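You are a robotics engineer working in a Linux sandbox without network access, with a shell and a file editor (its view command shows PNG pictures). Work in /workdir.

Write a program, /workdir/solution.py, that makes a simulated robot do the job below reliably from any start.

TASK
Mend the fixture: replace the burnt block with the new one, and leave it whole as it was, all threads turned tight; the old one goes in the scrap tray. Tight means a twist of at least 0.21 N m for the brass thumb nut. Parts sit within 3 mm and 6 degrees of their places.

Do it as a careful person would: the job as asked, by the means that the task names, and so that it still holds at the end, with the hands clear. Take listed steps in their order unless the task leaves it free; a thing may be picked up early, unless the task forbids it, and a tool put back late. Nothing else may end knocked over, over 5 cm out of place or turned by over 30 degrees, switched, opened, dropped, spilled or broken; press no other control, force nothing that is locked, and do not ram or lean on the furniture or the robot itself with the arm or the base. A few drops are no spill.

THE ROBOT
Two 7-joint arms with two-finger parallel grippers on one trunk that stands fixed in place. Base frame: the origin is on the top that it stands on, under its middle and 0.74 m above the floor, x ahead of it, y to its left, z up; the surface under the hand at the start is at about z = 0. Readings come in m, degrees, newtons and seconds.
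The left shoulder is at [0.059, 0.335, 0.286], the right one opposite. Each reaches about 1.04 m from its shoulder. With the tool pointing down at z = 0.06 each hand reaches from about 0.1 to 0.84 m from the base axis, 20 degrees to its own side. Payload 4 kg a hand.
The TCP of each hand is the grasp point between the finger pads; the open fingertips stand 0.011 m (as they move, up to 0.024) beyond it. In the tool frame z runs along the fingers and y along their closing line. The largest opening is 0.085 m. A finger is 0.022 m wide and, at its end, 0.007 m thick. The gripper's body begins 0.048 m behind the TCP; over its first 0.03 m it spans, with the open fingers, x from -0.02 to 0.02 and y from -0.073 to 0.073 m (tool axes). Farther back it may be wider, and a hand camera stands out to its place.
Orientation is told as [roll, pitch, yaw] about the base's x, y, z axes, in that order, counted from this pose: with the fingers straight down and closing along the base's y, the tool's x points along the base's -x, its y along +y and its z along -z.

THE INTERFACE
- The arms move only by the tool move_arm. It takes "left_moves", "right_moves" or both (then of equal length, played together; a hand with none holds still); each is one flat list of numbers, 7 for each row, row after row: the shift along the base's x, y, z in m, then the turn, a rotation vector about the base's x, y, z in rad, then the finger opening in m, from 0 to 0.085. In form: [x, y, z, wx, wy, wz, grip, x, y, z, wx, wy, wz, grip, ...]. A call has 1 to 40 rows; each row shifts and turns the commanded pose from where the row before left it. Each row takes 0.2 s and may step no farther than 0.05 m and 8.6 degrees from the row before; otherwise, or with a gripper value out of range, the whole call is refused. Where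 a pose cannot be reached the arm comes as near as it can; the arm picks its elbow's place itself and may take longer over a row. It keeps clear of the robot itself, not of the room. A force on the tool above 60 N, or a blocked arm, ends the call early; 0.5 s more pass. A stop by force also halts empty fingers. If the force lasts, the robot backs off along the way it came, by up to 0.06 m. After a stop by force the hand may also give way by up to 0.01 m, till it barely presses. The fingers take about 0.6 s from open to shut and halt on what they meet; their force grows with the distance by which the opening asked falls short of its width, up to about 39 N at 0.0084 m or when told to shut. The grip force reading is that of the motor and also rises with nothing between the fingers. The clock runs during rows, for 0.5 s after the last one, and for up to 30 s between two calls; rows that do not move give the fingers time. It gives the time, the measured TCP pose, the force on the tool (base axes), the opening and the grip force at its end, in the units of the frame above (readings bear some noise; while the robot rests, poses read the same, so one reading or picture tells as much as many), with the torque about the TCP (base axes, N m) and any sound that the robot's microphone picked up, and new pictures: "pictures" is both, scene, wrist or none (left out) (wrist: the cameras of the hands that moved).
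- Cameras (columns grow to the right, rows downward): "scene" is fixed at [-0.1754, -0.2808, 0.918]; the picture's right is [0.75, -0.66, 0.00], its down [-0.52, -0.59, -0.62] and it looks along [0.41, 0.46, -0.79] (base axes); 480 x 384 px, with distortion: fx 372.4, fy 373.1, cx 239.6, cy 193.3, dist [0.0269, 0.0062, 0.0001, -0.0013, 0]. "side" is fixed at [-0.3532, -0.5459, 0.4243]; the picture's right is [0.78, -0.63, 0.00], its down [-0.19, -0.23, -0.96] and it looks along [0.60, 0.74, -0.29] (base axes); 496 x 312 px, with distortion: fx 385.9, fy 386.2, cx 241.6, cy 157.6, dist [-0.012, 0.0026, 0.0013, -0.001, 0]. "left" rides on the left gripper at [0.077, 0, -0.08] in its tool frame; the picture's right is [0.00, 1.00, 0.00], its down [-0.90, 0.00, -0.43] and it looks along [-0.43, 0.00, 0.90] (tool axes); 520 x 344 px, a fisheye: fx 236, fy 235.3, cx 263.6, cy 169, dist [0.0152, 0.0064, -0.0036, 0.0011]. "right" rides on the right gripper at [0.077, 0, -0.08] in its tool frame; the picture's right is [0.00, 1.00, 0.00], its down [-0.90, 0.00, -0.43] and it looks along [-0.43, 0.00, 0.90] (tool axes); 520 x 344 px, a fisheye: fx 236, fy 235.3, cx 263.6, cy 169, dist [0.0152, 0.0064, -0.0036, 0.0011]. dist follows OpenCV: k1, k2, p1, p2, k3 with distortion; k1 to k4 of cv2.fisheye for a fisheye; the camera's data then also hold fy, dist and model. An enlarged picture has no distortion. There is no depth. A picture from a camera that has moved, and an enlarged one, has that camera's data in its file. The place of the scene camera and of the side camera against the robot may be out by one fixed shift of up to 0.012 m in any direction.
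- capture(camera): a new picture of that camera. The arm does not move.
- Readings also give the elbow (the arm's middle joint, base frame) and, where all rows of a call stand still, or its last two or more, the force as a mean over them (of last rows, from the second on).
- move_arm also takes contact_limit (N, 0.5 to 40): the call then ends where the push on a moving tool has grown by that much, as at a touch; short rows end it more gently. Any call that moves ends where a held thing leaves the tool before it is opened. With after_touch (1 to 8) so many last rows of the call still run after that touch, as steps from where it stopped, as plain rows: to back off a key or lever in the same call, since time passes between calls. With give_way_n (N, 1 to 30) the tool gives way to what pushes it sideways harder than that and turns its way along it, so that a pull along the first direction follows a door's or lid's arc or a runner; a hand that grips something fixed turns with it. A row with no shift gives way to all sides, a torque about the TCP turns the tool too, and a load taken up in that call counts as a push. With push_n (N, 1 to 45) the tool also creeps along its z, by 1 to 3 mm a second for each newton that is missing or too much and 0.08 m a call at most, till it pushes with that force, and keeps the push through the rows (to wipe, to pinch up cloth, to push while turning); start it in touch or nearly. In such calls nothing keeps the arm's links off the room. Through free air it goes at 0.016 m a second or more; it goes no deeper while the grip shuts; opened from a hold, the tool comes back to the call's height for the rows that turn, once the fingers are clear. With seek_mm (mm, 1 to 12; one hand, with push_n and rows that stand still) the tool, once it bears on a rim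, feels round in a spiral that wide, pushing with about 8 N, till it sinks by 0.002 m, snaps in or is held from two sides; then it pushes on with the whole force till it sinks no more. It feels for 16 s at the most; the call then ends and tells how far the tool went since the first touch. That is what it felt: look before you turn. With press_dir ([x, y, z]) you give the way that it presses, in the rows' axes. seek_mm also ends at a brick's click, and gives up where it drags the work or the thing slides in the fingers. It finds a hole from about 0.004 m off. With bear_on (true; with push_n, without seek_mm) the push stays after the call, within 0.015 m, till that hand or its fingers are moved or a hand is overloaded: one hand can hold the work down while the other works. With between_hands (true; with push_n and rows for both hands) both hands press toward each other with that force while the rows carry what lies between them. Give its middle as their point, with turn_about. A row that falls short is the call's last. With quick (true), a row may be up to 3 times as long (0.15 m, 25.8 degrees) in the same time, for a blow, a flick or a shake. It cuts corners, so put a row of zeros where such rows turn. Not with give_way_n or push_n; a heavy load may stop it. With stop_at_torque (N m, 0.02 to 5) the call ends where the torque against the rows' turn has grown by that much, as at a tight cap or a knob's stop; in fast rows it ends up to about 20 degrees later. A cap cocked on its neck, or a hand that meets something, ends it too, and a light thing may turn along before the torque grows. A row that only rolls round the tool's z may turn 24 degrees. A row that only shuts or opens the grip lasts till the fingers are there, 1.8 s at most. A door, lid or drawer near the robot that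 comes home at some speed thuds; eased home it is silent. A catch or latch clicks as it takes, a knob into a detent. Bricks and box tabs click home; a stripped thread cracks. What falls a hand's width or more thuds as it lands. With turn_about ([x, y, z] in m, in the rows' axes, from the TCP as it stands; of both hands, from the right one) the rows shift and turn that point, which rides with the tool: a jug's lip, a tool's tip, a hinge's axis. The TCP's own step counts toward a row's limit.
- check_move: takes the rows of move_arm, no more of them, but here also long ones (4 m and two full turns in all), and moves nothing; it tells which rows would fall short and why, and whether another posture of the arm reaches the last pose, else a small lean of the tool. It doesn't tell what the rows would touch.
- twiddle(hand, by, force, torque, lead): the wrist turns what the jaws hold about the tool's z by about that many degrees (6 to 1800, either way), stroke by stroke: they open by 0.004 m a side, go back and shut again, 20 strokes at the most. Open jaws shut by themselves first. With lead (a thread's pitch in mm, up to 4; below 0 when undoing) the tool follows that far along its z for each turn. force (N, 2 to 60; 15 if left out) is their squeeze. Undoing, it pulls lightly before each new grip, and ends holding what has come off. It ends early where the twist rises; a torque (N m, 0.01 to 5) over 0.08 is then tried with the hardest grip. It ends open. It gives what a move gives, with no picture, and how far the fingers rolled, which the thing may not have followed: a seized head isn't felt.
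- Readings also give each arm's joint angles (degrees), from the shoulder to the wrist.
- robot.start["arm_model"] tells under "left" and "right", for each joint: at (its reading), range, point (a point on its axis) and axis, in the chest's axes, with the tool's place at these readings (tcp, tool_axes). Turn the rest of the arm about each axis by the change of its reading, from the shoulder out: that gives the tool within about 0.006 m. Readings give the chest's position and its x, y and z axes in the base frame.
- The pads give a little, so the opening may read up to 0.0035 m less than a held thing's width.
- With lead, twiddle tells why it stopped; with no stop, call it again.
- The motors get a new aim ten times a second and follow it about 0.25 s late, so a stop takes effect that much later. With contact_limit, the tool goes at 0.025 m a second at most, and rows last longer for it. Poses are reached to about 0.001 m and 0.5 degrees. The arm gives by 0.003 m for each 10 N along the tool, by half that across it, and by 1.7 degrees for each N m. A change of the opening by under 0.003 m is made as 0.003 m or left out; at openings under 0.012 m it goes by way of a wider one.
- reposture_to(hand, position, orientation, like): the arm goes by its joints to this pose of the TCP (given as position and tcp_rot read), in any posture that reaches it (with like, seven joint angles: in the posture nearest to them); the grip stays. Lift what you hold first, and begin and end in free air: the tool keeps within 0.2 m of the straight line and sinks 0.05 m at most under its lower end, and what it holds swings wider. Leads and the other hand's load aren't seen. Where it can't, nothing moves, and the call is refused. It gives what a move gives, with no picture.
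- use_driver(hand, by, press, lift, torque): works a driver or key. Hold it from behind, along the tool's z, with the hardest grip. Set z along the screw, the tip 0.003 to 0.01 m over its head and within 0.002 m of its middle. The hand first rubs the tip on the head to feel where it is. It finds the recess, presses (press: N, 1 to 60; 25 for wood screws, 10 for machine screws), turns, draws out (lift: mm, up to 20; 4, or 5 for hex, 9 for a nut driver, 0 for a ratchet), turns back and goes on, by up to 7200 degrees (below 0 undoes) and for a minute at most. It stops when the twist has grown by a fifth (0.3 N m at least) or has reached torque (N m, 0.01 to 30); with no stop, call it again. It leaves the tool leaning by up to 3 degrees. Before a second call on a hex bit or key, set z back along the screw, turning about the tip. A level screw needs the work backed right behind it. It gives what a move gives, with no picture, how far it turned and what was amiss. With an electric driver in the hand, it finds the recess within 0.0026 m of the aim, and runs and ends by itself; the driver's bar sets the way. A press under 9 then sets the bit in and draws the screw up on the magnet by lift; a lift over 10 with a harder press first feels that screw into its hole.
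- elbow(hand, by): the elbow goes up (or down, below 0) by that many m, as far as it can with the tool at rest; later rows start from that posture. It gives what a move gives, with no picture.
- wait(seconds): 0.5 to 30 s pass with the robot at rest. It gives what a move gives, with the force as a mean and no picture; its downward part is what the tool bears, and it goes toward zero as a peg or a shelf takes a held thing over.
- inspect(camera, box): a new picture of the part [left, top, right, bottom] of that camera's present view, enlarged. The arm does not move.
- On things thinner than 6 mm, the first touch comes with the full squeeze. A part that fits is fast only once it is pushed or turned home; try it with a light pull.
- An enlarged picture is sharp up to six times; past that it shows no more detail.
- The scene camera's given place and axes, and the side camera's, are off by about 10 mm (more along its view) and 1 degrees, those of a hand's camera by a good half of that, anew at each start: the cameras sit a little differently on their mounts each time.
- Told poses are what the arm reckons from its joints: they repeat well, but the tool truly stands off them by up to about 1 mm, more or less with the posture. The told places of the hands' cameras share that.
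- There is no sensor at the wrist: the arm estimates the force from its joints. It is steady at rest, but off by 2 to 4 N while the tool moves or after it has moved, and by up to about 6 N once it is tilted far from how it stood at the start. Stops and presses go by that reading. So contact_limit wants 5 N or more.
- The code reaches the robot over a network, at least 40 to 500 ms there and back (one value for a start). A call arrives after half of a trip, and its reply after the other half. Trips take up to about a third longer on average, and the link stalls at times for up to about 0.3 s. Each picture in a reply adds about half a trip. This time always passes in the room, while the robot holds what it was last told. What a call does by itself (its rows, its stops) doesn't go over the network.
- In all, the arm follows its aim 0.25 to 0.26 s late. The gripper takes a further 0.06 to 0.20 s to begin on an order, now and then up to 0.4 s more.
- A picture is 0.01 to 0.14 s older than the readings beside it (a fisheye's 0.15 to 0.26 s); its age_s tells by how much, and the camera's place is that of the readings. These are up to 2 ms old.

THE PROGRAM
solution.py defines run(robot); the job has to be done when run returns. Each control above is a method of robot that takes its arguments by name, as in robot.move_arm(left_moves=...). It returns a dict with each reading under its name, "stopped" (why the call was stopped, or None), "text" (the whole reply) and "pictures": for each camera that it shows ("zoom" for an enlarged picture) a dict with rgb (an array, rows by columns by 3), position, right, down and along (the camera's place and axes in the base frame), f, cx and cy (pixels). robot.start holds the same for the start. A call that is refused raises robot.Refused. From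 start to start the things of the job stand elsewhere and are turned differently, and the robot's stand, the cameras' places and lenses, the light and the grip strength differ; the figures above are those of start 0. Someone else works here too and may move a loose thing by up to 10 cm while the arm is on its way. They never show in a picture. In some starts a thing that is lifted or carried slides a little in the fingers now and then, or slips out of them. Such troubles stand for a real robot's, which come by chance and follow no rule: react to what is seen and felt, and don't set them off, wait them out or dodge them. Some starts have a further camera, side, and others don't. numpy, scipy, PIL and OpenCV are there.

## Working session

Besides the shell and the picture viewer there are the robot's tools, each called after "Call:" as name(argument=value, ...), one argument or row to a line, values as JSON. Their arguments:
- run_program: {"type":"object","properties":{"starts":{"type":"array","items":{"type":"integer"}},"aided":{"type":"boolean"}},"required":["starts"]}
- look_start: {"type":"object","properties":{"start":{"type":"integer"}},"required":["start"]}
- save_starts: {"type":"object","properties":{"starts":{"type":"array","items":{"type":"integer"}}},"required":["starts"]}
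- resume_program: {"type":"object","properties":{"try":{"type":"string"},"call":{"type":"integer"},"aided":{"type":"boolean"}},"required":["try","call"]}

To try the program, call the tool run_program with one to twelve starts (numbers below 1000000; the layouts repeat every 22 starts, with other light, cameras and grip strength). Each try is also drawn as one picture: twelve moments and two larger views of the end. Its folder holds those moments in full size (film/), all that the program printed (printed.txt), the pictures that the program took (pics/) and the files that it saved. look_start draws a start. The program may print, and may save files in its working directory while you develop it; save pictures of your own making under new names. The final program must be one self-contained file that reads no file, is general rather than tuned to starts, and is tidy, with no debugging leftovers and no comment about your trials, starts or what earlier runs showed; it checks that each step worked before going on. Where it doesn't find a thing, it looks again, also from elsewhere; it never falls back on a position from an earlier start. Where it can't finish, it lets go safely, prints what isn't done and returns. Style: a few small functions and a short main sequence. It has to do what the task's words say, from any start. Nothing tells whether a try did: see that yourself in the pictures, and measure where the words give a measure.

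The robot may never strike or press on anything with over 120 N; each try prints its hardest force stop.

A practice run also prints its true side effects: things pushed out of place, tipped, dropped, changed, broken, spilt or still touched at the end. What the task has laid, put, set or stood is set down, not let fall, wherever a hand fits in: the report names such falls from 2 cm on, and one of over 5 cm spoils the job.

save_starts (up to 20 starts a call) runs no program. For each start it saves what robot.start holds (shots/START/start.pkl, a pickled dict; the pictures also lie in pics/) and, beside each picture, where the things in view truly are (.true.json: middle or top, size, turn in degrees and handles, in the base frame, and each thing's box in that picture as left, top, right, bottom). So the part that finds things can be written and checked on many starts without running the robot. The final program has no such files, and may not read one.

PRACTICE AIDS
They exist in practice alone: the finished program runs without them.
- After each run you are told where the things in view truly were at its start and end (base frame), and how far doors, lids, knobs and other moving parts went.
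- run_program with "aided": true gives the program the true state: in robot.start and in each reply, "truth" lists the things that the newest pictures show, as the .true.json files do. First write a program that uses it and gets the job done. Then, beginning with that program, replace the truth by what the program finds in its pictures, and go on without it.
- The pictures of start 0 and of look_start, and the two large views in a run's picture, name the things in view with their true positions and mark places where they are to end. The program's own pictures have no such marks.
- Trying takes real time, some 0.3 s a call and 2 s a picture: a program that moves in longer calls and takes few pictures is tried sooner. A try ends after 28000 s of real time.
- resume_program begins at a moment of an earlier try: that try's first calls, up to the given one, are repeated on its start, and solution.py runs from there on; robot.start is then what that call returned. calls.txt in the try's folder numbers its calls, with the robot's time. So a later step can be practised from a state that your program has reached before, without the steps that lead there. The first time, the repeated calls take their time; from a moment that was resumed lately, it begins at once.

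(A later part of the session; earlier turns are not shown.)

```bash
cd /workdir/dev; cat p4.py
```

```text
class Job:
    """The things of the job and the steps that handle them."""

    def __init__(self, robot):
        self.robot, self.bench, self.arm, self.main = robot, Bench(), None, None
        self.shunned, self.decoys, self.caution = [], [], 1
        self.arms = [Arm(robot, side) for side in ('left', 'right')]
        self.tray = Part('scrap tray', 'orange', (0.16, 0.12, 0.03), 0.015)
        self.base = Part('fixture base', 'orange', (0.216, 0.116, 0), 0.052)
        self.new, self.burnt = (Part(name, colour, (0.072, 0.04, 0.024), 0.012, [(0.02, 90, 0), (0.036, 0, 90), (0.018, 0, 180)], [shift(yaw=np.pi / 2)],
                                     shift(z=0.012), 0.003, 0.008) for name, colour in (('new block', 'yellow'), ('burnt block', 'brown')))
        self.plate = Part('nest plate', 'blue', (0.18, 0.052, 0.008), 0.004, [], [], shift(z=0.029), 0.0025, 0.064)
        self.bar = Part('press bar', 'silver', (0.1795, 0.0355, 0), 0.026, [(0.01, 0, 0), (0.02, 49, 0), (0.02, -49, 0)], [], shift(z=0.073), 0.019, 0.026)
        self.spacers = [Part('spacer', 'black', (0.02, 0.02, 0.03), 0.015, [(0.01, 0, 90)], [shift(roll=np.pi / 2)],
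                             shift(x, z=0.048), 0.009, 0.056) for x in POSTS]
        self.nuts = [Part('thumb nut', 'yellow', (0.028, 0.028, 0.0106), 0.0107, [(0.013, 0, -90), (0.013, 0, 90), (0.0053, 0, 180)],
                          [shift(z=-0.0027, roll=np.pi / 2)], shift(x, z=0.0907), 0.008, 0.009, boss=0.0072) for x in POSTS]
        posts = [Part('post', None, (0.008, 0.008, 0), 0, seat=shift(x, z=0.089)) for x in POSTS]
        guides = [Part('guide', 'black', (0.02, 0.052, 0), 0, seat=shift(x, z=0.012)) for x in (-0.032, 0.032)]
        self.riders = [self.burnt, self.plate, self.bar, *self.spacers, *self.nuts, *posts, *guides]
        for part in self.riders:
            part.on, part.local = self.base, shift(z=-THREAD * (part in self.nuts)) @ part.seat

    # Finding things

    def survey(self):
        """Maps the bench from above, finds the things and chooses the arm for the fixture."""
        views, bench = [], self.bench
        for arm in self.arms:
            arm.draw_in()
            view = arm.look()
            arm.bench_colour = view.commonest(grid(np.linspace(-0.03, 0.3, 20), np.linspace(-0.35, 0.35, 50) - 0.25 * arm.sense, [0]))
            views.append(View(view.picture, arm))
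            bench.note_bare(views[-1])
        for arm in self.arms:
            arm.park()
        for part, riders in ((self.tray, []), (self.base, self.riders), (self.new, [])):
            bench.parts += [part, *riders]
            score, at = best(bench.search([view], part, part.lies[0]) for view in views)
            part.note(shift(*at[:2, 3], yaw=pose_of(at)[5]) @ part.lies[0])
        bench.note_strangers([view.camera[:3, 3] for view in views])
        ease = lambda arm, *parts: min(0.2, *(arm.posture(part.frame @ part.turns @ part.holds[0])[1].max() for part in parts))
        self.main = max(self.arms, key=lambda arm: 10 * ease(arm, self.burnt, *self.spacers) + (ease(arm, self.new) > 0) / 2
                        + min(len(self.spots(self.plate, self.plate.lies[0], [arm])) / 80, 1))

    def calibrate(self, thing, arm):
        """Looks at a thing from several sides to learn how the camera sits on the hand."""
        self.regain(thing)
        views, values, end = [], np.zeros(9), 0.7 * thing.corners[:, 0].max()
        for x, z, wrist in ((0, 0.19, 0), (0, 0.19, 2.1), (-end, 0.16, 1), (end, 0.16, -1), (0, 0.19, -2.1)):
            self.travel(arm, self.upright(arm, shift(z=z) @ thing.frame @ shift(x), wrist, 0.01), OPEN)
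            views.append(arm.look(thing.points()))
            thing.note(thing.fit(views[-1:], thing.frame, reach=0.02)[1], thing.on)
        start, details = thing.frame, [thing] + [part for part in (self.bar, *self.nuts) if part.on is thing]
        edges = [(view, np.eye(4), view.edges(thing, thing.refit([view], start, (0, 1, 2, 5))[1], 0.001)) for view in views]
        for reach in (0.003, 0.0015, 0):
            def residue(values):
                at, mount = moved(start, values[6:], (0, 1, 5)), frame(values[:6])
                return np.concatenate([edge[3] * view.misfit(edge, at @ seat, view.told @ mount) for view, seat, edge in edges] + [0.01 * values])

            values = optimize.least_squares(residue, values, loss='cauchy', f_scale=0.0003, x_scale=0.01, gtol=1e-14).x
            arm.mount = frame(values[:6])
            thing.note(moved(start, values[6:], (0, 1, 5)), thing.on)
            views = [View(view.picture, arm) for view in views]
            edges = [(view, inv(thing.frame) @ part.frame, view.edges(part, part.frame, reach)) for view in views for part in details]
        likely = norm(values[:3]) < 0.045 and norm(values[3:6]) < 0.07
        arm.calibrated = likely and np.median([thing.fit([view], thing.frame)[0] for view in views]) > 0.5
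        if not arm.calibrated:
            arm.mount, thing.lost = np.eye(4), 1
            raise Trouble(f'the {thing.name} is not where it was')
        return True

    def locate(self, part, enough=0.55, tries=12):
        """Looks whether a thing is still in its place, and notes that place more exactly."""
        part = self.base if part.on is self.base else part
        seen, at = part.refit([self.arm.look(part.points())], part.frame, tries=tries)
        if seen < enough:
            part.lost = 1
            raise Trouble(f'the {part.name} is not where it was')
        if seen > 0.5:
            part.note(at, part.on)

    def support(self, part, at):
        """The base if the part is seated in that frame, the tray if it lies in there, else None."""
        if part in (self.tray, self.base):
            return None
        x, y, z = (inv(self.base.frame @ part.seat) @ at)[:3, 3]
        if np.hypot(x, y) < 0.003 and -0.003 - THREAD * (part in self.nuts) < z < 0.003 and lean(at @ part.turns).min() < 0.1:
            return self.base
        return self.tray if (abs(placed(inv(self.tray.frame) @ at, part.corners)) < [0.082, 0.062, 0.07]).all() else None

    def look_round(self, at, points=None):
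        """Pictures of that place from three sides, by the arm that is at work unless that is too far for it."""
        able = [self.arm or self.main] + [arm for arm in self.arms if arm.calibrated]
        views, arm = [], min(able, key=lambda arm: max(norm(at[:2, 3] - arm.shoulder[:2]), 0.75))
        for wrist in np.array([-2, 0, 2]) * np.sign(-arm.joints[6] or 1) + RANDOM.uniform(-0.4, 0.4):
            self.travel(arm, self.upright(arm, shift(*at[:2, 3], 0.2), wrist, 0.03 if points is not None else 0.08), OPEN)
            views.append(arm.look(points))
        return views

    def guesses(self, part, views, where):
        """Scores and frames for the part in each way that it may lie in these cells, and for its being caught on the fixture."""
        if part.seat is None or not self.arm.calibrated:
            return [self.bench.search(views, part, part.lies[0], where)]
        level = (self.base.frame @ part.seat - part.lies[0])[2, 3] + 0.01
        return [*(self.bench.search(views, part, lie, where) for lie in part.lies),
                self.bench.search(views, part, part.lies[0], where & self.bench.cover(self.base.points(), 0.02), level)]

    def examine(self, part, views, at):
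        """The frame that suits close pictures of a place best, a level one if that will do, and how much of the outline is seen."""
        guesses = self.guesses(part, views, self.bench.distance(at[:2, 3]) < 0.03 + norm(part.corners[0]))
        if not self.arm.calibrated:  # Its pictures don't agree yet.
            return part.refit(views[-1:], guesses[0][1], (0, 1, 2, 5))[0], guesses[0][1]
        found = [part.refit(views, start, tries=6) for score, start in guesses if score > 0 or start is guesses[0][1]]
        if len(guesses) == 1:
            return found[0]
        found.append(part.fit(views, self.base.frame @ part.seat, (0, 1, 2, 5)))
        seen, at = best([(found[0][0] + 0.05, found[0][1]), *found])
        if seen < 0.75:
            self.bench.update(part, 0, 0)
            for share, leaning in (part.refit(views, start, range(6), 30 // len(found)) for _, start in found):
                if not part.round or -0.006 < self.bench.room(placed(leaning, part.corners)) < 0.002:  # It neither floats nor sinks in.
                    seen, at = best([(seen, at), (share - 0.12, leaning)])
        if 'block' in part.name and sum(view.pins(at @ shift(roll=np.pi)) - view.pins(at) for view in views) > 0:
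            at = at @ shift(roll=np.pi)
        if part in self.nuts and abs(at[2, 2]) > 0.8 and (at[2, 2] < 0) != (np.mean([view.boss(at) for view in views]) > 0.058):
            at = at @ shift(z=-0.0054, roll=np.pi)
        return seen, at

    def find(self, part):
        """Looks for a lost thing, first widely, then closely, and notes how it lies. Each new try looks from elsewhere."""
        bench, tries = self.bench, part.lost - 1
        part.lost += 1
        views = self.look_round(shift(*RANDOM.uniform(-0.05, 0.05, 2) * min(tries, 3)) @ part.frame)
        decoys = [bench.distance(decoy) > max(0.025, part.corners[:, 0].max() / 2) for decoy in self.decoys]
        near = best(self.guesses(part, views, np.all([bench.distance(part.frame[:2, 3]) < 0.2 + 0.1 * tries, *decoys], 0)))[1]
        views = self.look_round(near, placed(near, part.corners * 1.3))
        seen, at = self.examine(part, views, near)
        twin = any(other is not part and other.name == part.name and apart(at, other.frame) < 0.01 for other in bench.parts)
        if twin or seen < max(0.6 - 0.08 * tries, 0.3) or placed(at, part.corners)[:, 2].min() < -0.005:
            self.decoys = [*self.decoys[-1:], near[:2, 3]]
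            raise Trouble(f'the {part.name} is not to be seen')
        self.decoys = []
        part.note(at, self.support(part, at))
        if part in (self.plate, self.bar) and lean(at) < 0.3 and not part.on:
            part.face_down = at[2, 3] < 0.016 if part is self.bar else not any(view.pads(at) for view in views)

    def regain(self, *things):
        for thing in things:
            if thing and thing.lost:
                self.find(thing)

    # Planning and moving

    def failures(self, hands):
        """How often the present step has failed with the hand about there."""
        return sum((apart(hands, other) < 0.06) & (abs(hands - other).max((-1, -2)) < 0.2) for other in self.shunned)

    def cost(self, arm, hands, widths, tilt=0.8, spare=0.0):
        """How awkward these frames of the hand are for grips that wide; infinite where it would touch something or fall short."""
        ease = np.minimum(arm.posture(hands)[1], arm.posture(shift(z=HOVER) @ hands)[1])
        failed = self.failures(hands)
        cost = np.where((ease > spare) & (lean(hands) < tilt) & (failed < 3), (0.35 - ease).clip(0) * (1 + 4 * lean(hands)) + 0.3 * failed, np.inf)
        for width in np.unique(widths):
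            these = (cost < np.inf) & (widths == width)
            points = placed(hands[these], hand_points(width))
            cost[these] += np.where(self.bench.room(points, 0.15) > 0, 2 * self.bench.near(points) ** 0.5, np.inf)
        return cost

    def upright(self, arm, at, wrist, leeway=0.0):
        """A pose there, or with some leeway nearby, with the fingers down and the last joint near that angle."""
        self.bench.update(margin=0.005)
        around = np.vstack([[0, 0, 0], *(circle(times * leeway, 0, 8) for times in (1, 2, 4, 8))])
        hands = shift(*(at[:3, 3] + around).T[..., None], yaw=np.arange(0, 6.28, 0.1)).reshape(-1, 4, 4)
        cost = self.cost(arm, hands, 0.036).clip(0, 99) + abs(arm.posture(hands)[0][:, 6] - wrist)
        return arm.pose_for(hands[np.argmin(cost + 15 * apart(hands @ shift(-leeway / 2), at))])

    def served(self, spots, part, arms):
        """Some of the spots where all these arms take the part easily: from above or, if it is tipped, aslant so as to right it."""
        self.bench.update(part)
        for arm in arms * (len(spots) > 0):
            holds, tipped, slope = part.plain_holds, lean(spots[0]), (spots[0] @ part.plain_holds)[:, 2]
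            if tipped > 0.1:
                holds = holds[(lean(holds) < tipped - 0.45) & (slope[:, 2] > 0.7) & ((slope[:, 0] < -0.6) | (abs(slope[:, 0] - 0.5) < 0.1))]
            else:
                holds = holds[(lean(holds) < 0.1) & (part.span(holds) == part.width)]
            cost = self.cost(arm, shift(z=0.003 * tipped) @ spots[:, None] @ holds, part.span(holds), spare=0.1 + 0.06 * tipped)
            spots = spots[(cost < 0.6).any(1)]
            if not len(spots):
                break
        return spots[np.isin(np.arange(len(spots)) + 1, np.geomspace(1, len(spots) + 1, 4000).astype(int))]

    def spots(self, part, lie, arms):
        return self.served(self.bench.spots(part, lie), part, arms)

    def keep_room(self):
        """Keeps spots free for the long parts, and one where a block can go from one hand to the other."""
        for part, arms in ((self.plate, [self.main]), (self.bar, [self.main]), (self.new, self.arms)):
            self.bench.kept += [(part.width, placed(spot, part.corners)) for spot in self.spots(part, part.lies[0], arms)[:1]]

    def plan(self, part, goals, on=None):
        """The arm, hold and goal that move the part with the least tilt and travel; None if there are none."""
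        self.bench.update(part, 0.0025, self.caution)
        held, fixture, found = part.on in self.arms, self.base in (on, part.on), [(-np.inf, None)]
        long = part in (self.plate, self.bar)  # These go back the way round that they came off, where they can.
        turns, holds = part.turns[:1] if held or long else part.turns, inv(part.local)[None] if held else part.holds
        length = apart(goals, part.frame) + (long and on is self.base) * 2 * np.arange(len(goals))
        widths, tilt, slant = part.span(holds), 0.6 if fixture else 0.8, np.arccos((goals[:, 2, :3] @ holds[:, :3, 2].T).clip(-1, 1))
        for arm in [part.on] if held else [self.main] if fixture else self.arms:
            starts = part.frame @ turns[:, None] @ holds
            wrist = arm.posture(starts)[0][..., 6]
            first = 0 * wrist if held else self.cost(arm, starts, widths, tilt) + lean(starts) + part.hold_costs + 0.01 * abs(wrist - arm.joints[6])
            rough = first.min(0) + slant + length[:, None] + 0.6 * (arm is not self.arm)
            rough[(slant > tilt + 0.3 * (on is None)) | (fixture & (widths != part.width))] = np.inf
            order = np.argsort(rough, axis=None)[:np.isfinite(rough).sum()]
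            for batch in range(0, len(order), 12000):
                goal, hold = np.unravel_index(order[batch:batch + 12000], rough.shape)
                ends, turn = eased(goals[goal] @ holds[hold]), first.argmin(0)[hold]
                total = rough[goal, hold] + self.cost(arm, shift(z=0.002 * (on is None)) @ ends, widths[hold], tilt) + 0.04 * abs(arm.posture(ends)[0][:, 6] - wrist[turn, hold])
< truncated lines 222-272 >
...         if not arm.move(*leg, leg[-1]):
                self.shunned.insert(0, arm.frame)
                raise Trouble('the arm was stopped on its way')
            arm.tuck()

    def retire(self):
        if self.arm:
            self.travel(self.arm, self.door(self.arm, self.arm.frame))
            self.arm.reposture(self.arm.home)
            self.arm.park()
        self.arm = None

    # Handling things

    def lower(self, arm, pose):
        if not (arm.move(pose, contact_limit=12) and arm.settle(pose)):
            raise Trouble('the hand met something')

    def pick(self, arm, part, hold, doubt):
        """Takes the part in that hold and lifts it clear of its place. Without doubt about that place, it may be out of sight."""
        hand, width = part.frame @ hold, part.span(hold)
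        above = part.points()[:, 2].max() + 0.012 - placed(hand, hand_points(width))[:, 2].min()
        self.travel(arm, raised(arm.pose_for(hand) + above * slanted_up(hand), max(HOVER - above, 0)), width + SLACK)
        self.locate(part, 0.55 * doubt)
        if apart(part.frame @ hold, hand) > 0.008:
            raise Trouble(f'the {part.name} has been moved')
        self.lower(arm, arm.pose_for(part.frame @ hold) + above * slanted_up(hand))
        if part.on is not self.base:
            self.locate(part, 0.3 * doubt)
        pose = arm.pose_for(part.frame @ hold)
        self.bench.update(part, 0.0025)
        deeper = part is self.plate and self.bench.room(placed(frame(pose), hand_points(width))) > DEEPER + 0.002
        self.lower(arm, raised(pose, -DEEPER * deeper))
        arm.grip(width - 0.009)
        self.bench.update(part)
        lift = 0.012 - min(self.bench.room(placed(part.frame, part.solid)), 0)
        before, part.on, part.local = (part.on, part.local), arm, inv(hold)
        if not arm.holds(part):
            raise Trouble(f'the fingers missed the {part.name}')
        if not arm.move(raised(pose, lift), contact_limit=18):
            if arm.holds(part):
                arm.move(pose, contact_limit=12)
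                part.on, part.local, part.lost = *before, 1
            raise Trouble(f'the {part.name} did not come away')

    def sink(self, arm, part, down, entry):
        """Lowers the held part till it rests, feeling for the way in where it catches; True if it got down."""
        for _ in range(3):
            if not arm.holds(part) or arm.move(down, down, contact_limit=10, step=0.003) or arm.pose[2] < down[2] + 0.003:
                break
            if entry and arm.holds(part):
                arm.read(self.robot.move_arm(**{arm.side + '_moves': [0.0] * 6 + [arm.gap]}, push_n=8, seek_mm=4, press_dir=[0, 0, -1]), new_aim=True)
                down[:2] = arm.pose[:2]
        return arm.holds(part) and arm.pose[2] < down[2] + 0.014

    def put(self, arm, part, goal, on):
        """Sets the held part down in the goal frame: on the base, in the tray or on the bench, and looks if it rests so."""
        entry, seat = part.entry * (on is self.base), inv(on.frame) @ goal if on else goal
        self.travel(arm, raised(arm.pose_for(eased(goal @ inv(part.local))), entry + (0.06 if on is self.tray else 0.02)))
        if on and part not in (self.plate, self.bar):  # These two hide the base.
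            self.locate(on, 0.35)
        seen, at = part.fit([arm.look(part.points())], part.frame, [2])
        if seen > 0.55 and at[2, 3] < part.frame[2, 3] - 0.002:
            part.note(at, arm)
        goal = on.frame @ seat if on else goal
        down = arm.pose_for(eased(goal @ inv(part.local)))
        self.lower(arm, raised(down, entry + 0.012))
        if not self.sink(arm, part, down, entry):
            self.base.lost = int(entry > 0)
            raise Trouble(f'the {part.name} did not go down')
        high = arm.pose[2] > down[2] + 0.0035
        part.note(goal, on)
        arm.release()
        seen, at = part.refit([arm.look(part.points())], goal)
        if seen < (0.3 if on is self.tray else 0.45) or (self.support(part, at) is not on if on else high):
            part.lost = 1
            raise Trouble(f'the {part.name} does not rest where it was put')
        part.note(goal if entry else at, on)
        if entry:
            self.locate(on, 0.35)

    def drag(self, part):
        """Draws a part that is hemmed in toward the open, with the shut fingertips pressed on it; True if they get at it."""
        self.bench.update(part, 0.0025, self.caution)
        along, pitch, yaw = grid([0, 0.6, -0.6, 0.9, -0.9], [0, 0.26, -0.26, 0.52, -0.52], np.arange(0, 6.28, 0.13)).T
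        points = placed(part.frame, along[:, None] * [(np.ptp(part.corners[:, 0]) - part.width) / 2, 0, 0])
        hands = shift(*points.T, pitch=pitch, yaw=yaw) @ shift(z=finger_reach(0))
        for way in self.bench.ways_out(part):
            costs = [self.cost(arm, hands, 0) + self.cost(arm, shift(*way) @ hands, 0) for arm in self.arms] + lean(hands) + 2 * abs(along)
            if costs.min() < np.inf:
                arm = self.arms[costs.min(1).argmin()]
                pose = arm.pose_for(hands[costs.min(0).argmin()])
                self.travel(arm, raised(pose, HOVER), 0.001)
                self.shunned.append(frame(pose))
                self.lower(arm, raised(pose, part.points()[:, 2].max() - part.frame[2, 3] + 0.005))
                arm.move(pose, pose, contact_limit=6)
                arm.move(arm.aim, arm.aim + np.r_[way, 0, 0, 0], step=0.003, push_n=6, press_dir=[0, 0, -1])
                arm.aim = arm.pose
                return True

    def turn_over(self, arm, part):
        """Has the other hand take the held plate or bar by its end and roll it over, high above the bench."""
        helper, back, turn = self.arms[arm.side == 'left'], shift(z=0.08), shift(yaw=np.pi * (part.local[0, 0] < 0))
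        aloft = shift(0.2, 0, 0.4, roll=arm.sense * np.pi / 4) @ shift(yaw=arm.sense * np.pi / 2)
        self.travel(arm, arm.pose_for(aloft @ turn @ inv(part.local)))
        again = part.frame @ turn @ part.holds[0] @ shift(z=-DEEPER * (part is self.plate))
        rolls = part.frame @ turn @ shift(0.078, z=-0.005 * (part is self.bar), pitch=np.pi / 2) @ shift(yaw=np.linspace(0, arm.sense * np.pi, 9))
        helper.reposture(helper.pose_for(rolls[0] @ back))
        helper.grip(OPEN)
        helper.settle(helper.pose_for(rolls[0]))
        helper.grip(part.width - 0.009)
        if helper.holds(part):
            arm.grip(OPEN)
            arm.move(arm.pose_for(again @ back))
            helper.move(*map(helper.pose_for, rolls))
            arm.settle(arm.pose_for(again))
            arm.grip(part.width - 0.009)
            part.local, part.face_down = inv(part.holds[0]), False
        helper.grip(OPEN)
        helper.move(helper.pose_for(helper.frame @ back))
        helper.park()
        if not arm.holds(part):
            raise Trouble(f'the {part.name} could not be turned over')

    def bring(self, part, goals=None, on=None):
        """Brings the part into one of the goal frames on a thing, or else to a free spot. Where that takes
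        unscrewing, a new grip or a turn over first, it does only that and returns nothing true."""
        held, doubt = part.on in self.arms, not part.lost
        if not held:
            self.regain(self.base, on, part)
        if on and part.on is on:
            return True
        if part in self.nuts and part.on is self.base:
            return self.undo(part)
        plan, takers = on and not held and self.plan(part, on.frame @ goals, on), self.arms if on is self.tray else [self.main]
        detours = (self.plan(part, self.spots(part, lie, arms)) for lie in part.lies for arms in (takers, []))
        arm, hold, goal = plan or next(filter(None, detours), [None] * 3)
        if not arm:
            if not part.on and not self.drag(part):
                self.caution = 0.5  # What hems it in may lean away: the hand feels for that.
            part.lost = int(not held)
            raise Trouble(f'there is no way to move the {part.name}')
        if not arm.calibrated:
            return not self.calibrate(self.base if part.round and norm(self.base.frame[:2, 3] - arm.shoulder[:2]) < 0.7 else part, arm)
        if not held:
            self.shunned.append(part.frame @ hold)
            self.pick(arm, part, hold, doubt)
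            self.shunned.pop()
        if part.face_down:
            return self.turn_over(arm, part)
        self.shunned.append(eased(goal @ hold))
        self.put(arm, part, goal, on if plan else None)
        self.shunned.pop()
        return bool(plan) if on else part.stands()

    def stage(self, part):
        """Leaves the new block where the main arm takes it easily, or brings it to such a place."""
        return (part.stands() and len(self.served(part.frame[None], part, [self.main]))) or self.bring(part)

    def recover(self, part):
        """Gets the hand clear after a step that went wrong."""
        arm = self.arm
        if part.on is arm and not arm.holds(part):
            part.on, part.local, part.lost = None, shift(*arm.pose[:2]) @ part.lies[0], 1
        if part.on is not arm:
            arm.grip(max(arm.gap, min(arm.opening + SLACK, OPEN)))
        up = np.r_[arm.aim[:2], max(arm.aim[2], min(arm.aim[2] + 0.07, 0.2)), arm.aim[3:]]
        away = up[:2] - FEET[norm(FEET - up[:2], axis=1).argmin()]
        arm.move(up, up) or arm.move(up + np.r_[0.2 * away, 0, 0, 0, 0])
        arm.tuck()

    def insist(self, step, part, *where):
        """Repeats a step, getting clear after each mishap, till it is done."""
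        self.shunned, self.caution, reason = [], 1, f'the {part.name} could not be moved'
        for _ in range(24):
            try:
                if step(part, *where):
                    return
            except (Trouble, self.robot.Refused) as trouble:
                reason = trouble
                self.recover(part)
        raise Trouble(reason)

    # Threads

    def sweep(self, nut):
        """The hand's poses at both ends of the longest clear stroke round a nut, the undoing way."""
        middle = self.upright(self.main, nut.frame @ nut.holds[0], 0)
        poses = middle + np.linspace(-2.4, 2.4, 49)[:, None] * [0, 0, 0, 0, 0, 1]
        poses[:, 5] -= self.main.sense * self.main.posture(frame(middle))[0][6]
        self.bench.update(nut)
        runs = ndimage.label(self.cost(self.main, frame(poses), nut.width) < np.inf)[0]
        return poses[runs == np.bincount(runs, runs > 0).argmax()][[0, -1]]

    def strokes(self, nut, sense, most):
        """Turns a nut off (sense 1) or on (-1) by strokes of the wrist; tells the turns after each, still gripping."""
        arm = self.main
        self.travel(arm, raised(self.sweep(nut).mean(0), HOVER), nut.width + SLACK)
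        self.locate(nut)
        first, last = self.sweep(nut)[::sense]
        middle, stroke, left = (first + last) / 2, (last - first)[5] / 2 / np.pi, (nut.seat - nut.local)[2, 3]
        rise = lambda turns: np.clip(turns * LEAD, left - THREAD, left)
        arm.settle(raised(middle, 0.025))
        self.lower(arm, middle)
        for done in np.arange(0, sense * most, stroke):
            arm.move(raised(first, rise(done)), gap=nut.width + 0.012)
            arm.grip(nut.width - 0.006)
            if not arm.holds(nut):
                nut.lost = 1
                raise Trouble('the fingers missed a thumb nut')
            arm.move(raised(last, rise(done + stroke)))
            yield abs(done + stroke)
            arm.grip(nut.width + 0.012)
        arm.move(raised(first.clip(middle - 1, middle + 1), rise(done + stroke)))

    def undo(self, nut):
        """Unscrews a nut till it comes away in the hand."""
        arm, top, left = self.main, (self.base.frame @ nut.seat @ nut.holds[0])[2, 3], (nut.seat - nut.local)[2, 3]
        for turns in self.strokes(nut, 1, 10):
            if turns > 0.9 + left / LEAD and (arm.move(raised(arm.aim, 0.02), contact_limit=10) or arm.pose[2] > top + 0.008):
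                nut.on, nut.local = arm, inv(nut.holds[0])
                return
        raise Trouble('a thumb nut does not come off')

    def twist(self, nut, torque):
        """Turns the nut on by a third of a turn; True if the twist rose to that torque."""
        arm, start = self.main, self.main.aim
        reply = self.robot.twiddle(hand=arm.side, by=120, lead=LEAD * 1000, torque=torque)
        arm.read(reply, new_aim=True)
        lowest = (self.base.frame @ nut.seat @ nut.holds[0])[2, 3] - THREAD
        arm.move(np.r_[start[:2], max(arm.pose[2], lowest), start[3:]], gap=nut.width + 0.012)
        return 'rose to the torque' in (reply['stopped'] or '')

    def tighten(self, nut):
        """Screws a nut on till the twist is well over the tight one, and looks whether it is down on the bar."""
        if not self.bring(nut, nut.seat @ nut.turns, self.base):
            return False
        for _ in self.strokes(nut, -1, 4.2):
            pass
        tight = any(self.twist(nut, TIGHT) for _ in range(14))
        for torque in [TIGHT, TIGHT, 2 * TIGHT] * tight:
            self.twist(nut, torque)
        arm, nut.local = self.main, shift(z=-THREAD) @ nut.seat
        arm.release()
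        self.locate(nut)
        seen, at = nut.fit([arm.look(nut.points())], nut.frame, (0, 1))
        if not tight or seen < 0.45 or apart(at, nut.frame) > 0.0025:
            nut.lost = 1
            raise Trouble('a thumb nut is not tight')
        return True

    def let_go(self):
        """Sets down whatever a hand still holds and takes the hands away."""
        arm = self.arm
        if any(part.on is arm for part in self.bench.parts if arm):
            arm.move(np.r_[arm.aim[:2], 0.01, arm.aim[3:]], contact_limit=8)
            arm.release()


def tray_places(part):
    """Frames for the part on the tray's floor, any way up and well inside its walls."""
    inside = grid([0, -0.015, 0.015, -0.03, 0.03], [0, -0.015, 0.015], np.arange(0, 6.2, np.pi / 6))
    goals = np.vstack([shift(inside[:, 0], inside[:, 1], -0.011, yaw=inside[:, 2]) @ lie for lie in part.lies])
    return goals[(np.abs(placed(goals, part.corners)[..., :2]) < [0.06, 0.04]).all((1, 2))]


def run(robot):
    job = Job(robot)
    stack = [job.plate, *job.spacers, job.bar]
    try:
        job.survey()
        job.insist(job.calibrate, job.base, job.main)
        job.keep_room()
        job.insist(job.stage, job.new)
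        for part in [*job.nuts, *stack[::-1]]:
            job.insist(job.bring, part)
        job.insist(job.bring, job.burnt, tray_places(job.burnt), job.tray)
        for part in [job.new, *stack, *job.nuts]:
            job.insist(job.bring, part, part.seat @ part.turns, job.base)
        for nut in job.nuts:
            job.insist(job.tighten, nut)
        job.retire()
    except (Trouble, robot.Refused) as trouble:
        job.let_go()
        print('The fixture is not mended:', trouble)
```

```bash
cd /workdir/dev; cat flip.py; cat dbg.py; sed -n 218,275p p4.py
```

```text
# ---- forced flips (dev only) ----
def episode(job, name, part, *where):
    n, t = len(STATE.setdefault('troubles', [])), STATE['t']
    try: job.insist(job.bring, part, *where); out = 'ok'
    except Trouble as e: out = 'FAIL'
    log('OUT', out, name, round(STATE['t'] - t), [x.replace(part.name, '')[:28] for x in STATE['troubles'][n:]][:7], 'END', show(part))
    if out == 'FAIL': job.let_go()
    return out == 'ok'
def _run(robot):
    job = Job(robot); job.survey(); job.insist(job.calibrate, job.base, job.main); job.keep_room(); job.insist(job.stage, job.new)
    for part in [*job.nuts, job.bar, *job.spacers, job.plate]:
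        if part in (job.bar, job.plate):
            part.face_down = True
            if not episode(job, 'flip', part): return
            part.lost = 1
            if not episode(job, 'unflip', part): return
        else: job.insist(job.bring, part)
    job.retire()


# ---- debug wrappers (dev only) ----
import pickle, time, functools, warnings
warnings.filterwarnings('ignore', message='Gimbal')
np.set_printoptions(suppress=True, linewidth=200)
_f = open('log.txt', 'w')
def log(*a): print(*a, file=_f, flush=True)
TRUTH, STATE = {}, dict(tag='', part=None, job=None, t=0)
NAMES = {'nest plate': 'blue nest plate', 'spacer': 'black spacer', 'thumb nut': 'brass thumb nut'}
RISE = {'fixture base': 0.019, 'new block': 0.003, 'burnt block': 0.003, 'nest plate': 0.002, 'press bar': -0.013, 'thumb nut': -0.0027}
def note_truth(reply):
    seen = {}
    for t in reply.get('truth', []) or []:
        if 'drawer' not in t['name'] and 'centre' in t: seen.setdefault(t['name'], []).append(t)
    TRUTH.update(seen)
def show(part, at=None):
    at = part.frame if at is None else at
    c = (at @ [0, 0, RISE.get(part.name, 0), 1])[:3]; ts = TRUTH.get(NAMES.get(part.name, part.name), []); out = ''
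    if ts:
        t = min(ts, key=lambda t: np.linalg.norm(c - t['centre']))
        out = f"e {((t['centre'] - c) * 1000).round(1)}" + ('' if part.round else f" yaw {(t['yaw'] - np.degrees(pose_of(at)[5]) + 90) % 180 - 90:.1f}") + f" tilt {t.get('tilt')}"
    return f"{part.name} {(c * 1000).round().astype(int)} lean {np.degrees(lean(at)):.0f} {out}"
class Spy:
    def __init__(s, robot): s.r = robot; s.start = robot.start; s.Refused = robot.Refused
    def __getattr__(s, name):
        def call(**k):
            try: reply = getattr(s.r, name)(**k)
            except s.r.Refused as e: log('REFUSED', name, str(e)[:300]); raise
            note_truth(reply); STATE['n'] = STATE.get('n', 0) + 1
            side = k.get('hand') or ('left' if 'left_moves' in k else 'right' if 'right_moves' in k else None)
            if side:
                get = lambda n: np.array(reply[side + '_' + n]); STATE['t'] = reply['time']
                extra = [l for l in reply['text'].split('\n') if not l.startswith(('left_', 'right_', 'chest', 'time', 'stop')) and 'joints allow' not in l]
                log('  ', side[0], STATE['n'], reply['time'], (get('position') * 1000).round(1), get('tcp_rot'), 'F', get('force'), 'T', get('wrist_torque')[2], 'o', round(float(get('opening')) * 1000, 1), get('gripper_force'),
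                    'q', get('joint angles').round().astype(int), *([f'!{name}'] if name == 'twiddle' else ['!seek'] if 'seek_mm' in k else []), (reply['stopped'] or '').split('; the comm')[0].replace('the force on the tool changed by as much as was asked', 'CONTACT'), *[e[:300] for e in extra])
                if 'left the tool' in (reply['stopped'] or ''): print('DROP', STATE['part'].name, STATE['tag'], get('position'))
            return reply
        return call
def wrap_method(cls, name, before=None, after=None):
    inner = getattr(cls, name)
    @functools.wraps(inner)
    def outer(*a, **k):
        old = STATE['tag']
        if before: before(*a, **k)
        try: out = inner(*a, **k)
        except Trouble as t:
            if not getattr(t, 'told', 0): t.told = 1; log('TROUBLE', t, '|', show(STATE['part']) if STATE['part'] else ''); STATE.setdefault('troubles', []).append(str(t))
            raise
        finally: STATE['tag'] = old
        if after: after(out, *a, **k)
        return out
    setattr(cls, name, outer)
def tagged(name, which=0):
    def before(job, *a, **k):
        STATE['tag'] = name; STATE['job'] = job
        if which is not None: STATE['part'] = a[which]
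        if name in ('bring', 'undo', 'tighten', 'find', 'drag', 'turn_over'): log('==', name, a[which].name, STATE['t'])
    return before
def kept(view, arm, points=None):
    part = STATE['part']
    if part is None or not hasattr(view, 'picture'): return
    job = STATE['job']
    with open('kept.pkl', 'ab') as f:
        pickle.dump(dict(tag=STATE['tag'], name=part.name, at=part.frame, mount=arm.mount, colour=arm.bench_colour, hand=arm.frame, truth=dict(TRUTH), zoom=points is not None, side=arm.side,
                         parts=[(p.name, p.frame, p is part, p.on is job.base) for p in job.bench.parts], fixed=job.bench.fixed.astype(np.float16) if STATE['tag'] == 'find' and points is None else None,
                         picture={k: v for k, v in view.picture.items() if k != 'rgb'}, png=cv2.imencode('.png', view.picture['rgb'])[1]), f)
wrap_method(Arm, 'look', after=kept)
wrap_method(Part, 'fit', after=lambda out, part, views, at, *a, **k: STATE['tag'] not in ('calibrate', 'refit') and log('fit', STATE['tag'], len(views), show(part, out[1]), 'by', ((out[1] - at)[:3, 3] * 1000).round(1), 'seen', round(out[0], 2)))
wrap_method(Part, 'refit', lambda *a, **k: STATE.update(tag='refit'), lambda out, part, views, at, *a, **k: log('refit', STATE['tag'], len(views), *a[1:], show(part, out[1]), 'by', ((out[1] - at)[:3, 3] * 1000).round(1), 'seen', round(out[0], 2)))
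wrap_method(Bench, 'search', after=lambda out, bench, views, part, *a: log('search', show(part, out[1]), round(float(out[0]), 2)))
wrap_method(Job, 'survey', tagged('survey', None), lambda out, job: log('main', job.main.side))
wrap_method(Job, 'calibrate', tagged('calibrate'), lambda out, job, thing, arm: log('calib', arm.side, show(thing), (pose_of(arm.mount) * 1000).round(1)))
wrap_method(Job, 'keep_room', after=lambda out, job: log('kept', [(w, p.mean(0).round(2)) for w, p in job.bench.kept]))
wrap_method(Job, 'plan', after=lambda out, job, part, goals, on=None: log('plan', len(goals), *([out[0].side, 'from', pose_of(part.frame @ out[1]).round(2), 'to', pose_of(out[2] @ out[1]).round(2)] if out else ['none'])))
wrap_method(Job, 'travel')
for n in ('bring', 'undo', 'tighten', 'locate', 'drag'): wrap_method(Job, n, tagged(n))
wrap_method(Job, 'find', tagged('find'), lambda out, job, part: log('FOUND', show(part)))
for n in ('pick', 'put', 'turn_over'): wrap_method(Job, n, tagged(n, 1))
_run = run
def run(robot):
    try: _run(Spy(robot))
    except Exception as e:
        import traceback; log(traceback.format_exc()); print('CRASH', repr(e)[:150], [(f.name, f.lineno) for f in traceback.extract_tb(e.__traceback__) if f.name != 'outer'][-3:])
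    print('t', STATE['t'], 'troubles', len(STATE.get('troubles', [])), sorted({t[:32] for t in STATE.get('troubles', [])})[:5])
            for batch in range(0, len(order), 12000):
                goal, hold = np.unravel_index(order[batch:batch + 12000], rough.shape)
                ends, turn = eased(goals[goal] @ holds[hold]), first.argmin(0)[hold]
                total = rough[goal, hold] + self.cost(arm, shift(z=0.002 * (on is None)) @ ends, widths[hold], tilt) + 0.04 * abs(arm.posture(ends)[0][:, 6] - wrist[turn, hold])
                i = total.argmin()
                if total[i] < np.inf:
                    found.append((-total[i], (arm, turns[turn[i]] @ holds[hold[i]], goals[goal[i]] @ inv(turns[turn[i]]))))
                    break
        return best(found)[1]

    def door(self, arm, toward):
        """The pose by which the arm passes between its home and the work: on that side, if there is room, else on the inner one."""
        bearing = arm.bearing(toward)
        direct, inner = (arm.facing(np.sign(side) * np.clip(abs(bearing), 0.8, 1.2), 0.22, 0.28) for side in (bearing, arm.sense))
        return direct if self.bench.room(placed(frame(direct), hand_points(OPEN))) > -1 else inner

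    def travel(self, arm, goal, gap=None):
        """Takes the hand to the goal, or as far above it as is clear, by the lowest and shortest of some arcs."""
        if arm is not self.arm:
            self.retire()
            arm.reposture(arm.home)
            arm.reposture(self.door(arm, frame(goal)))
            self.arm = arm
        arm.gap, share, bench = min(gap or arm.gap, OPEN), np.linspace(0, 1, 70)[:, None], self.bench
        bench.update()
        load = [placed(part.local, part.solid * [1.1, 1.1, 1]) for part in bench.parts if part.on is arm]
        points = np.vstack([hand_points(arm.gap, 0) * [0.94, 0.94, 1], *load])
        bows = grid([0, 0.04, -0.05, 0.09, 0.15, 0.22], [0, 0.07, -0.07], [0, 0.06, 0.12, 0.2], [0], [0], [0])
        paths = []
        for turned, tilted in ((share, 1), ((2 * share - 0.5).clip(0, 1), (abs(4 * share - 2) - 1).clip(0))):  # It may straighten to turn.
            ways = arm.aim + share * (goal - arm.aim) + np.sin(np.pi * share) ** 0.7 * bows[:, None]
            bearing = np.unwrap(np.arctan2(*(ways[..., :2] - arm.shoulder[:2]).T[::-1]).T)[..., None]
            ways[..., 3:] = arm.aim[3:] + turned * (goal - arm.aim)[3:]
            ways[..., 3:5] *= tilted
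            ways[..., 5:] += bearing - bearing[:, :1] - turned * (bearing[:, -1:] - bearing[:, :1])
            paths += list(ways)
        paths = np.array(paths)
        for _ in range(2):
            lift, (joints, ease) = (0.018 - bench.room(placed(frame(paths), points))).clip(0), arm.posture(frame(paths))
            blocked = (lift > 0.3) | (ease < -0.25)
            z = paths[..., 2] + lift * ~blocked
            paths[..., 2] = np.minimum(np.maximum.accumulate(z, 1), np.maximum.accumulate(z[:, ::-1], 1)[:, ::-1])
        barred = (blocked & ~np.logical_and.accumulate(blocked, 1)).any(1) | blocked[:, -1]  # A way may begin in a bad place.
        barred |= abs(np.diff(joints[..., 6])).max(1) > 3
        lengths = norm(np.diff(paths[..., :3], axis=1), axis=2).sum(1)
        risk = 3 * bench.near(placed(frame(paths), points)) ** 0.5 + len(load) * 0.3 * bench.widened(bench.fixed > 0, 0.05)[bench.cells(paths)]
        risk += 30 * (blocked | (ease < 0)) + 5 * self.failures(frame(paths))
        way = np.argmin(lengths + 2 * z.max(1) + (0.3 - ease.min(1)).clip(0) + risk.mean(1) + 99 * barred)
        if barred[way]:
            raise Trouble('there is no clear way')
        count = int(max(lengths[way] / 0.028, abs(np.diff(paths[way, :, 3:], axis=0)).sum() / 0.135)) + 1
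        path = paths[way, np.linspace(0, len(share) - 1, count + 1).round().astype(int)]
        path[:, 2] = ndimage.maximum_filter1d(path[:, 2], 3)
        for leg in np.array_split(path, len(path) // (8 if abs(path[:, 3:5]).max() < 0.6 else 3) + 1):  # Tilting swings the elbow.
            if not arm.move(*leg, leg[-1]):
                self.shunned.insert(0, arm.frame)
                raise Trouble('the arm was stopped on its way')
            arm.tuck()
```

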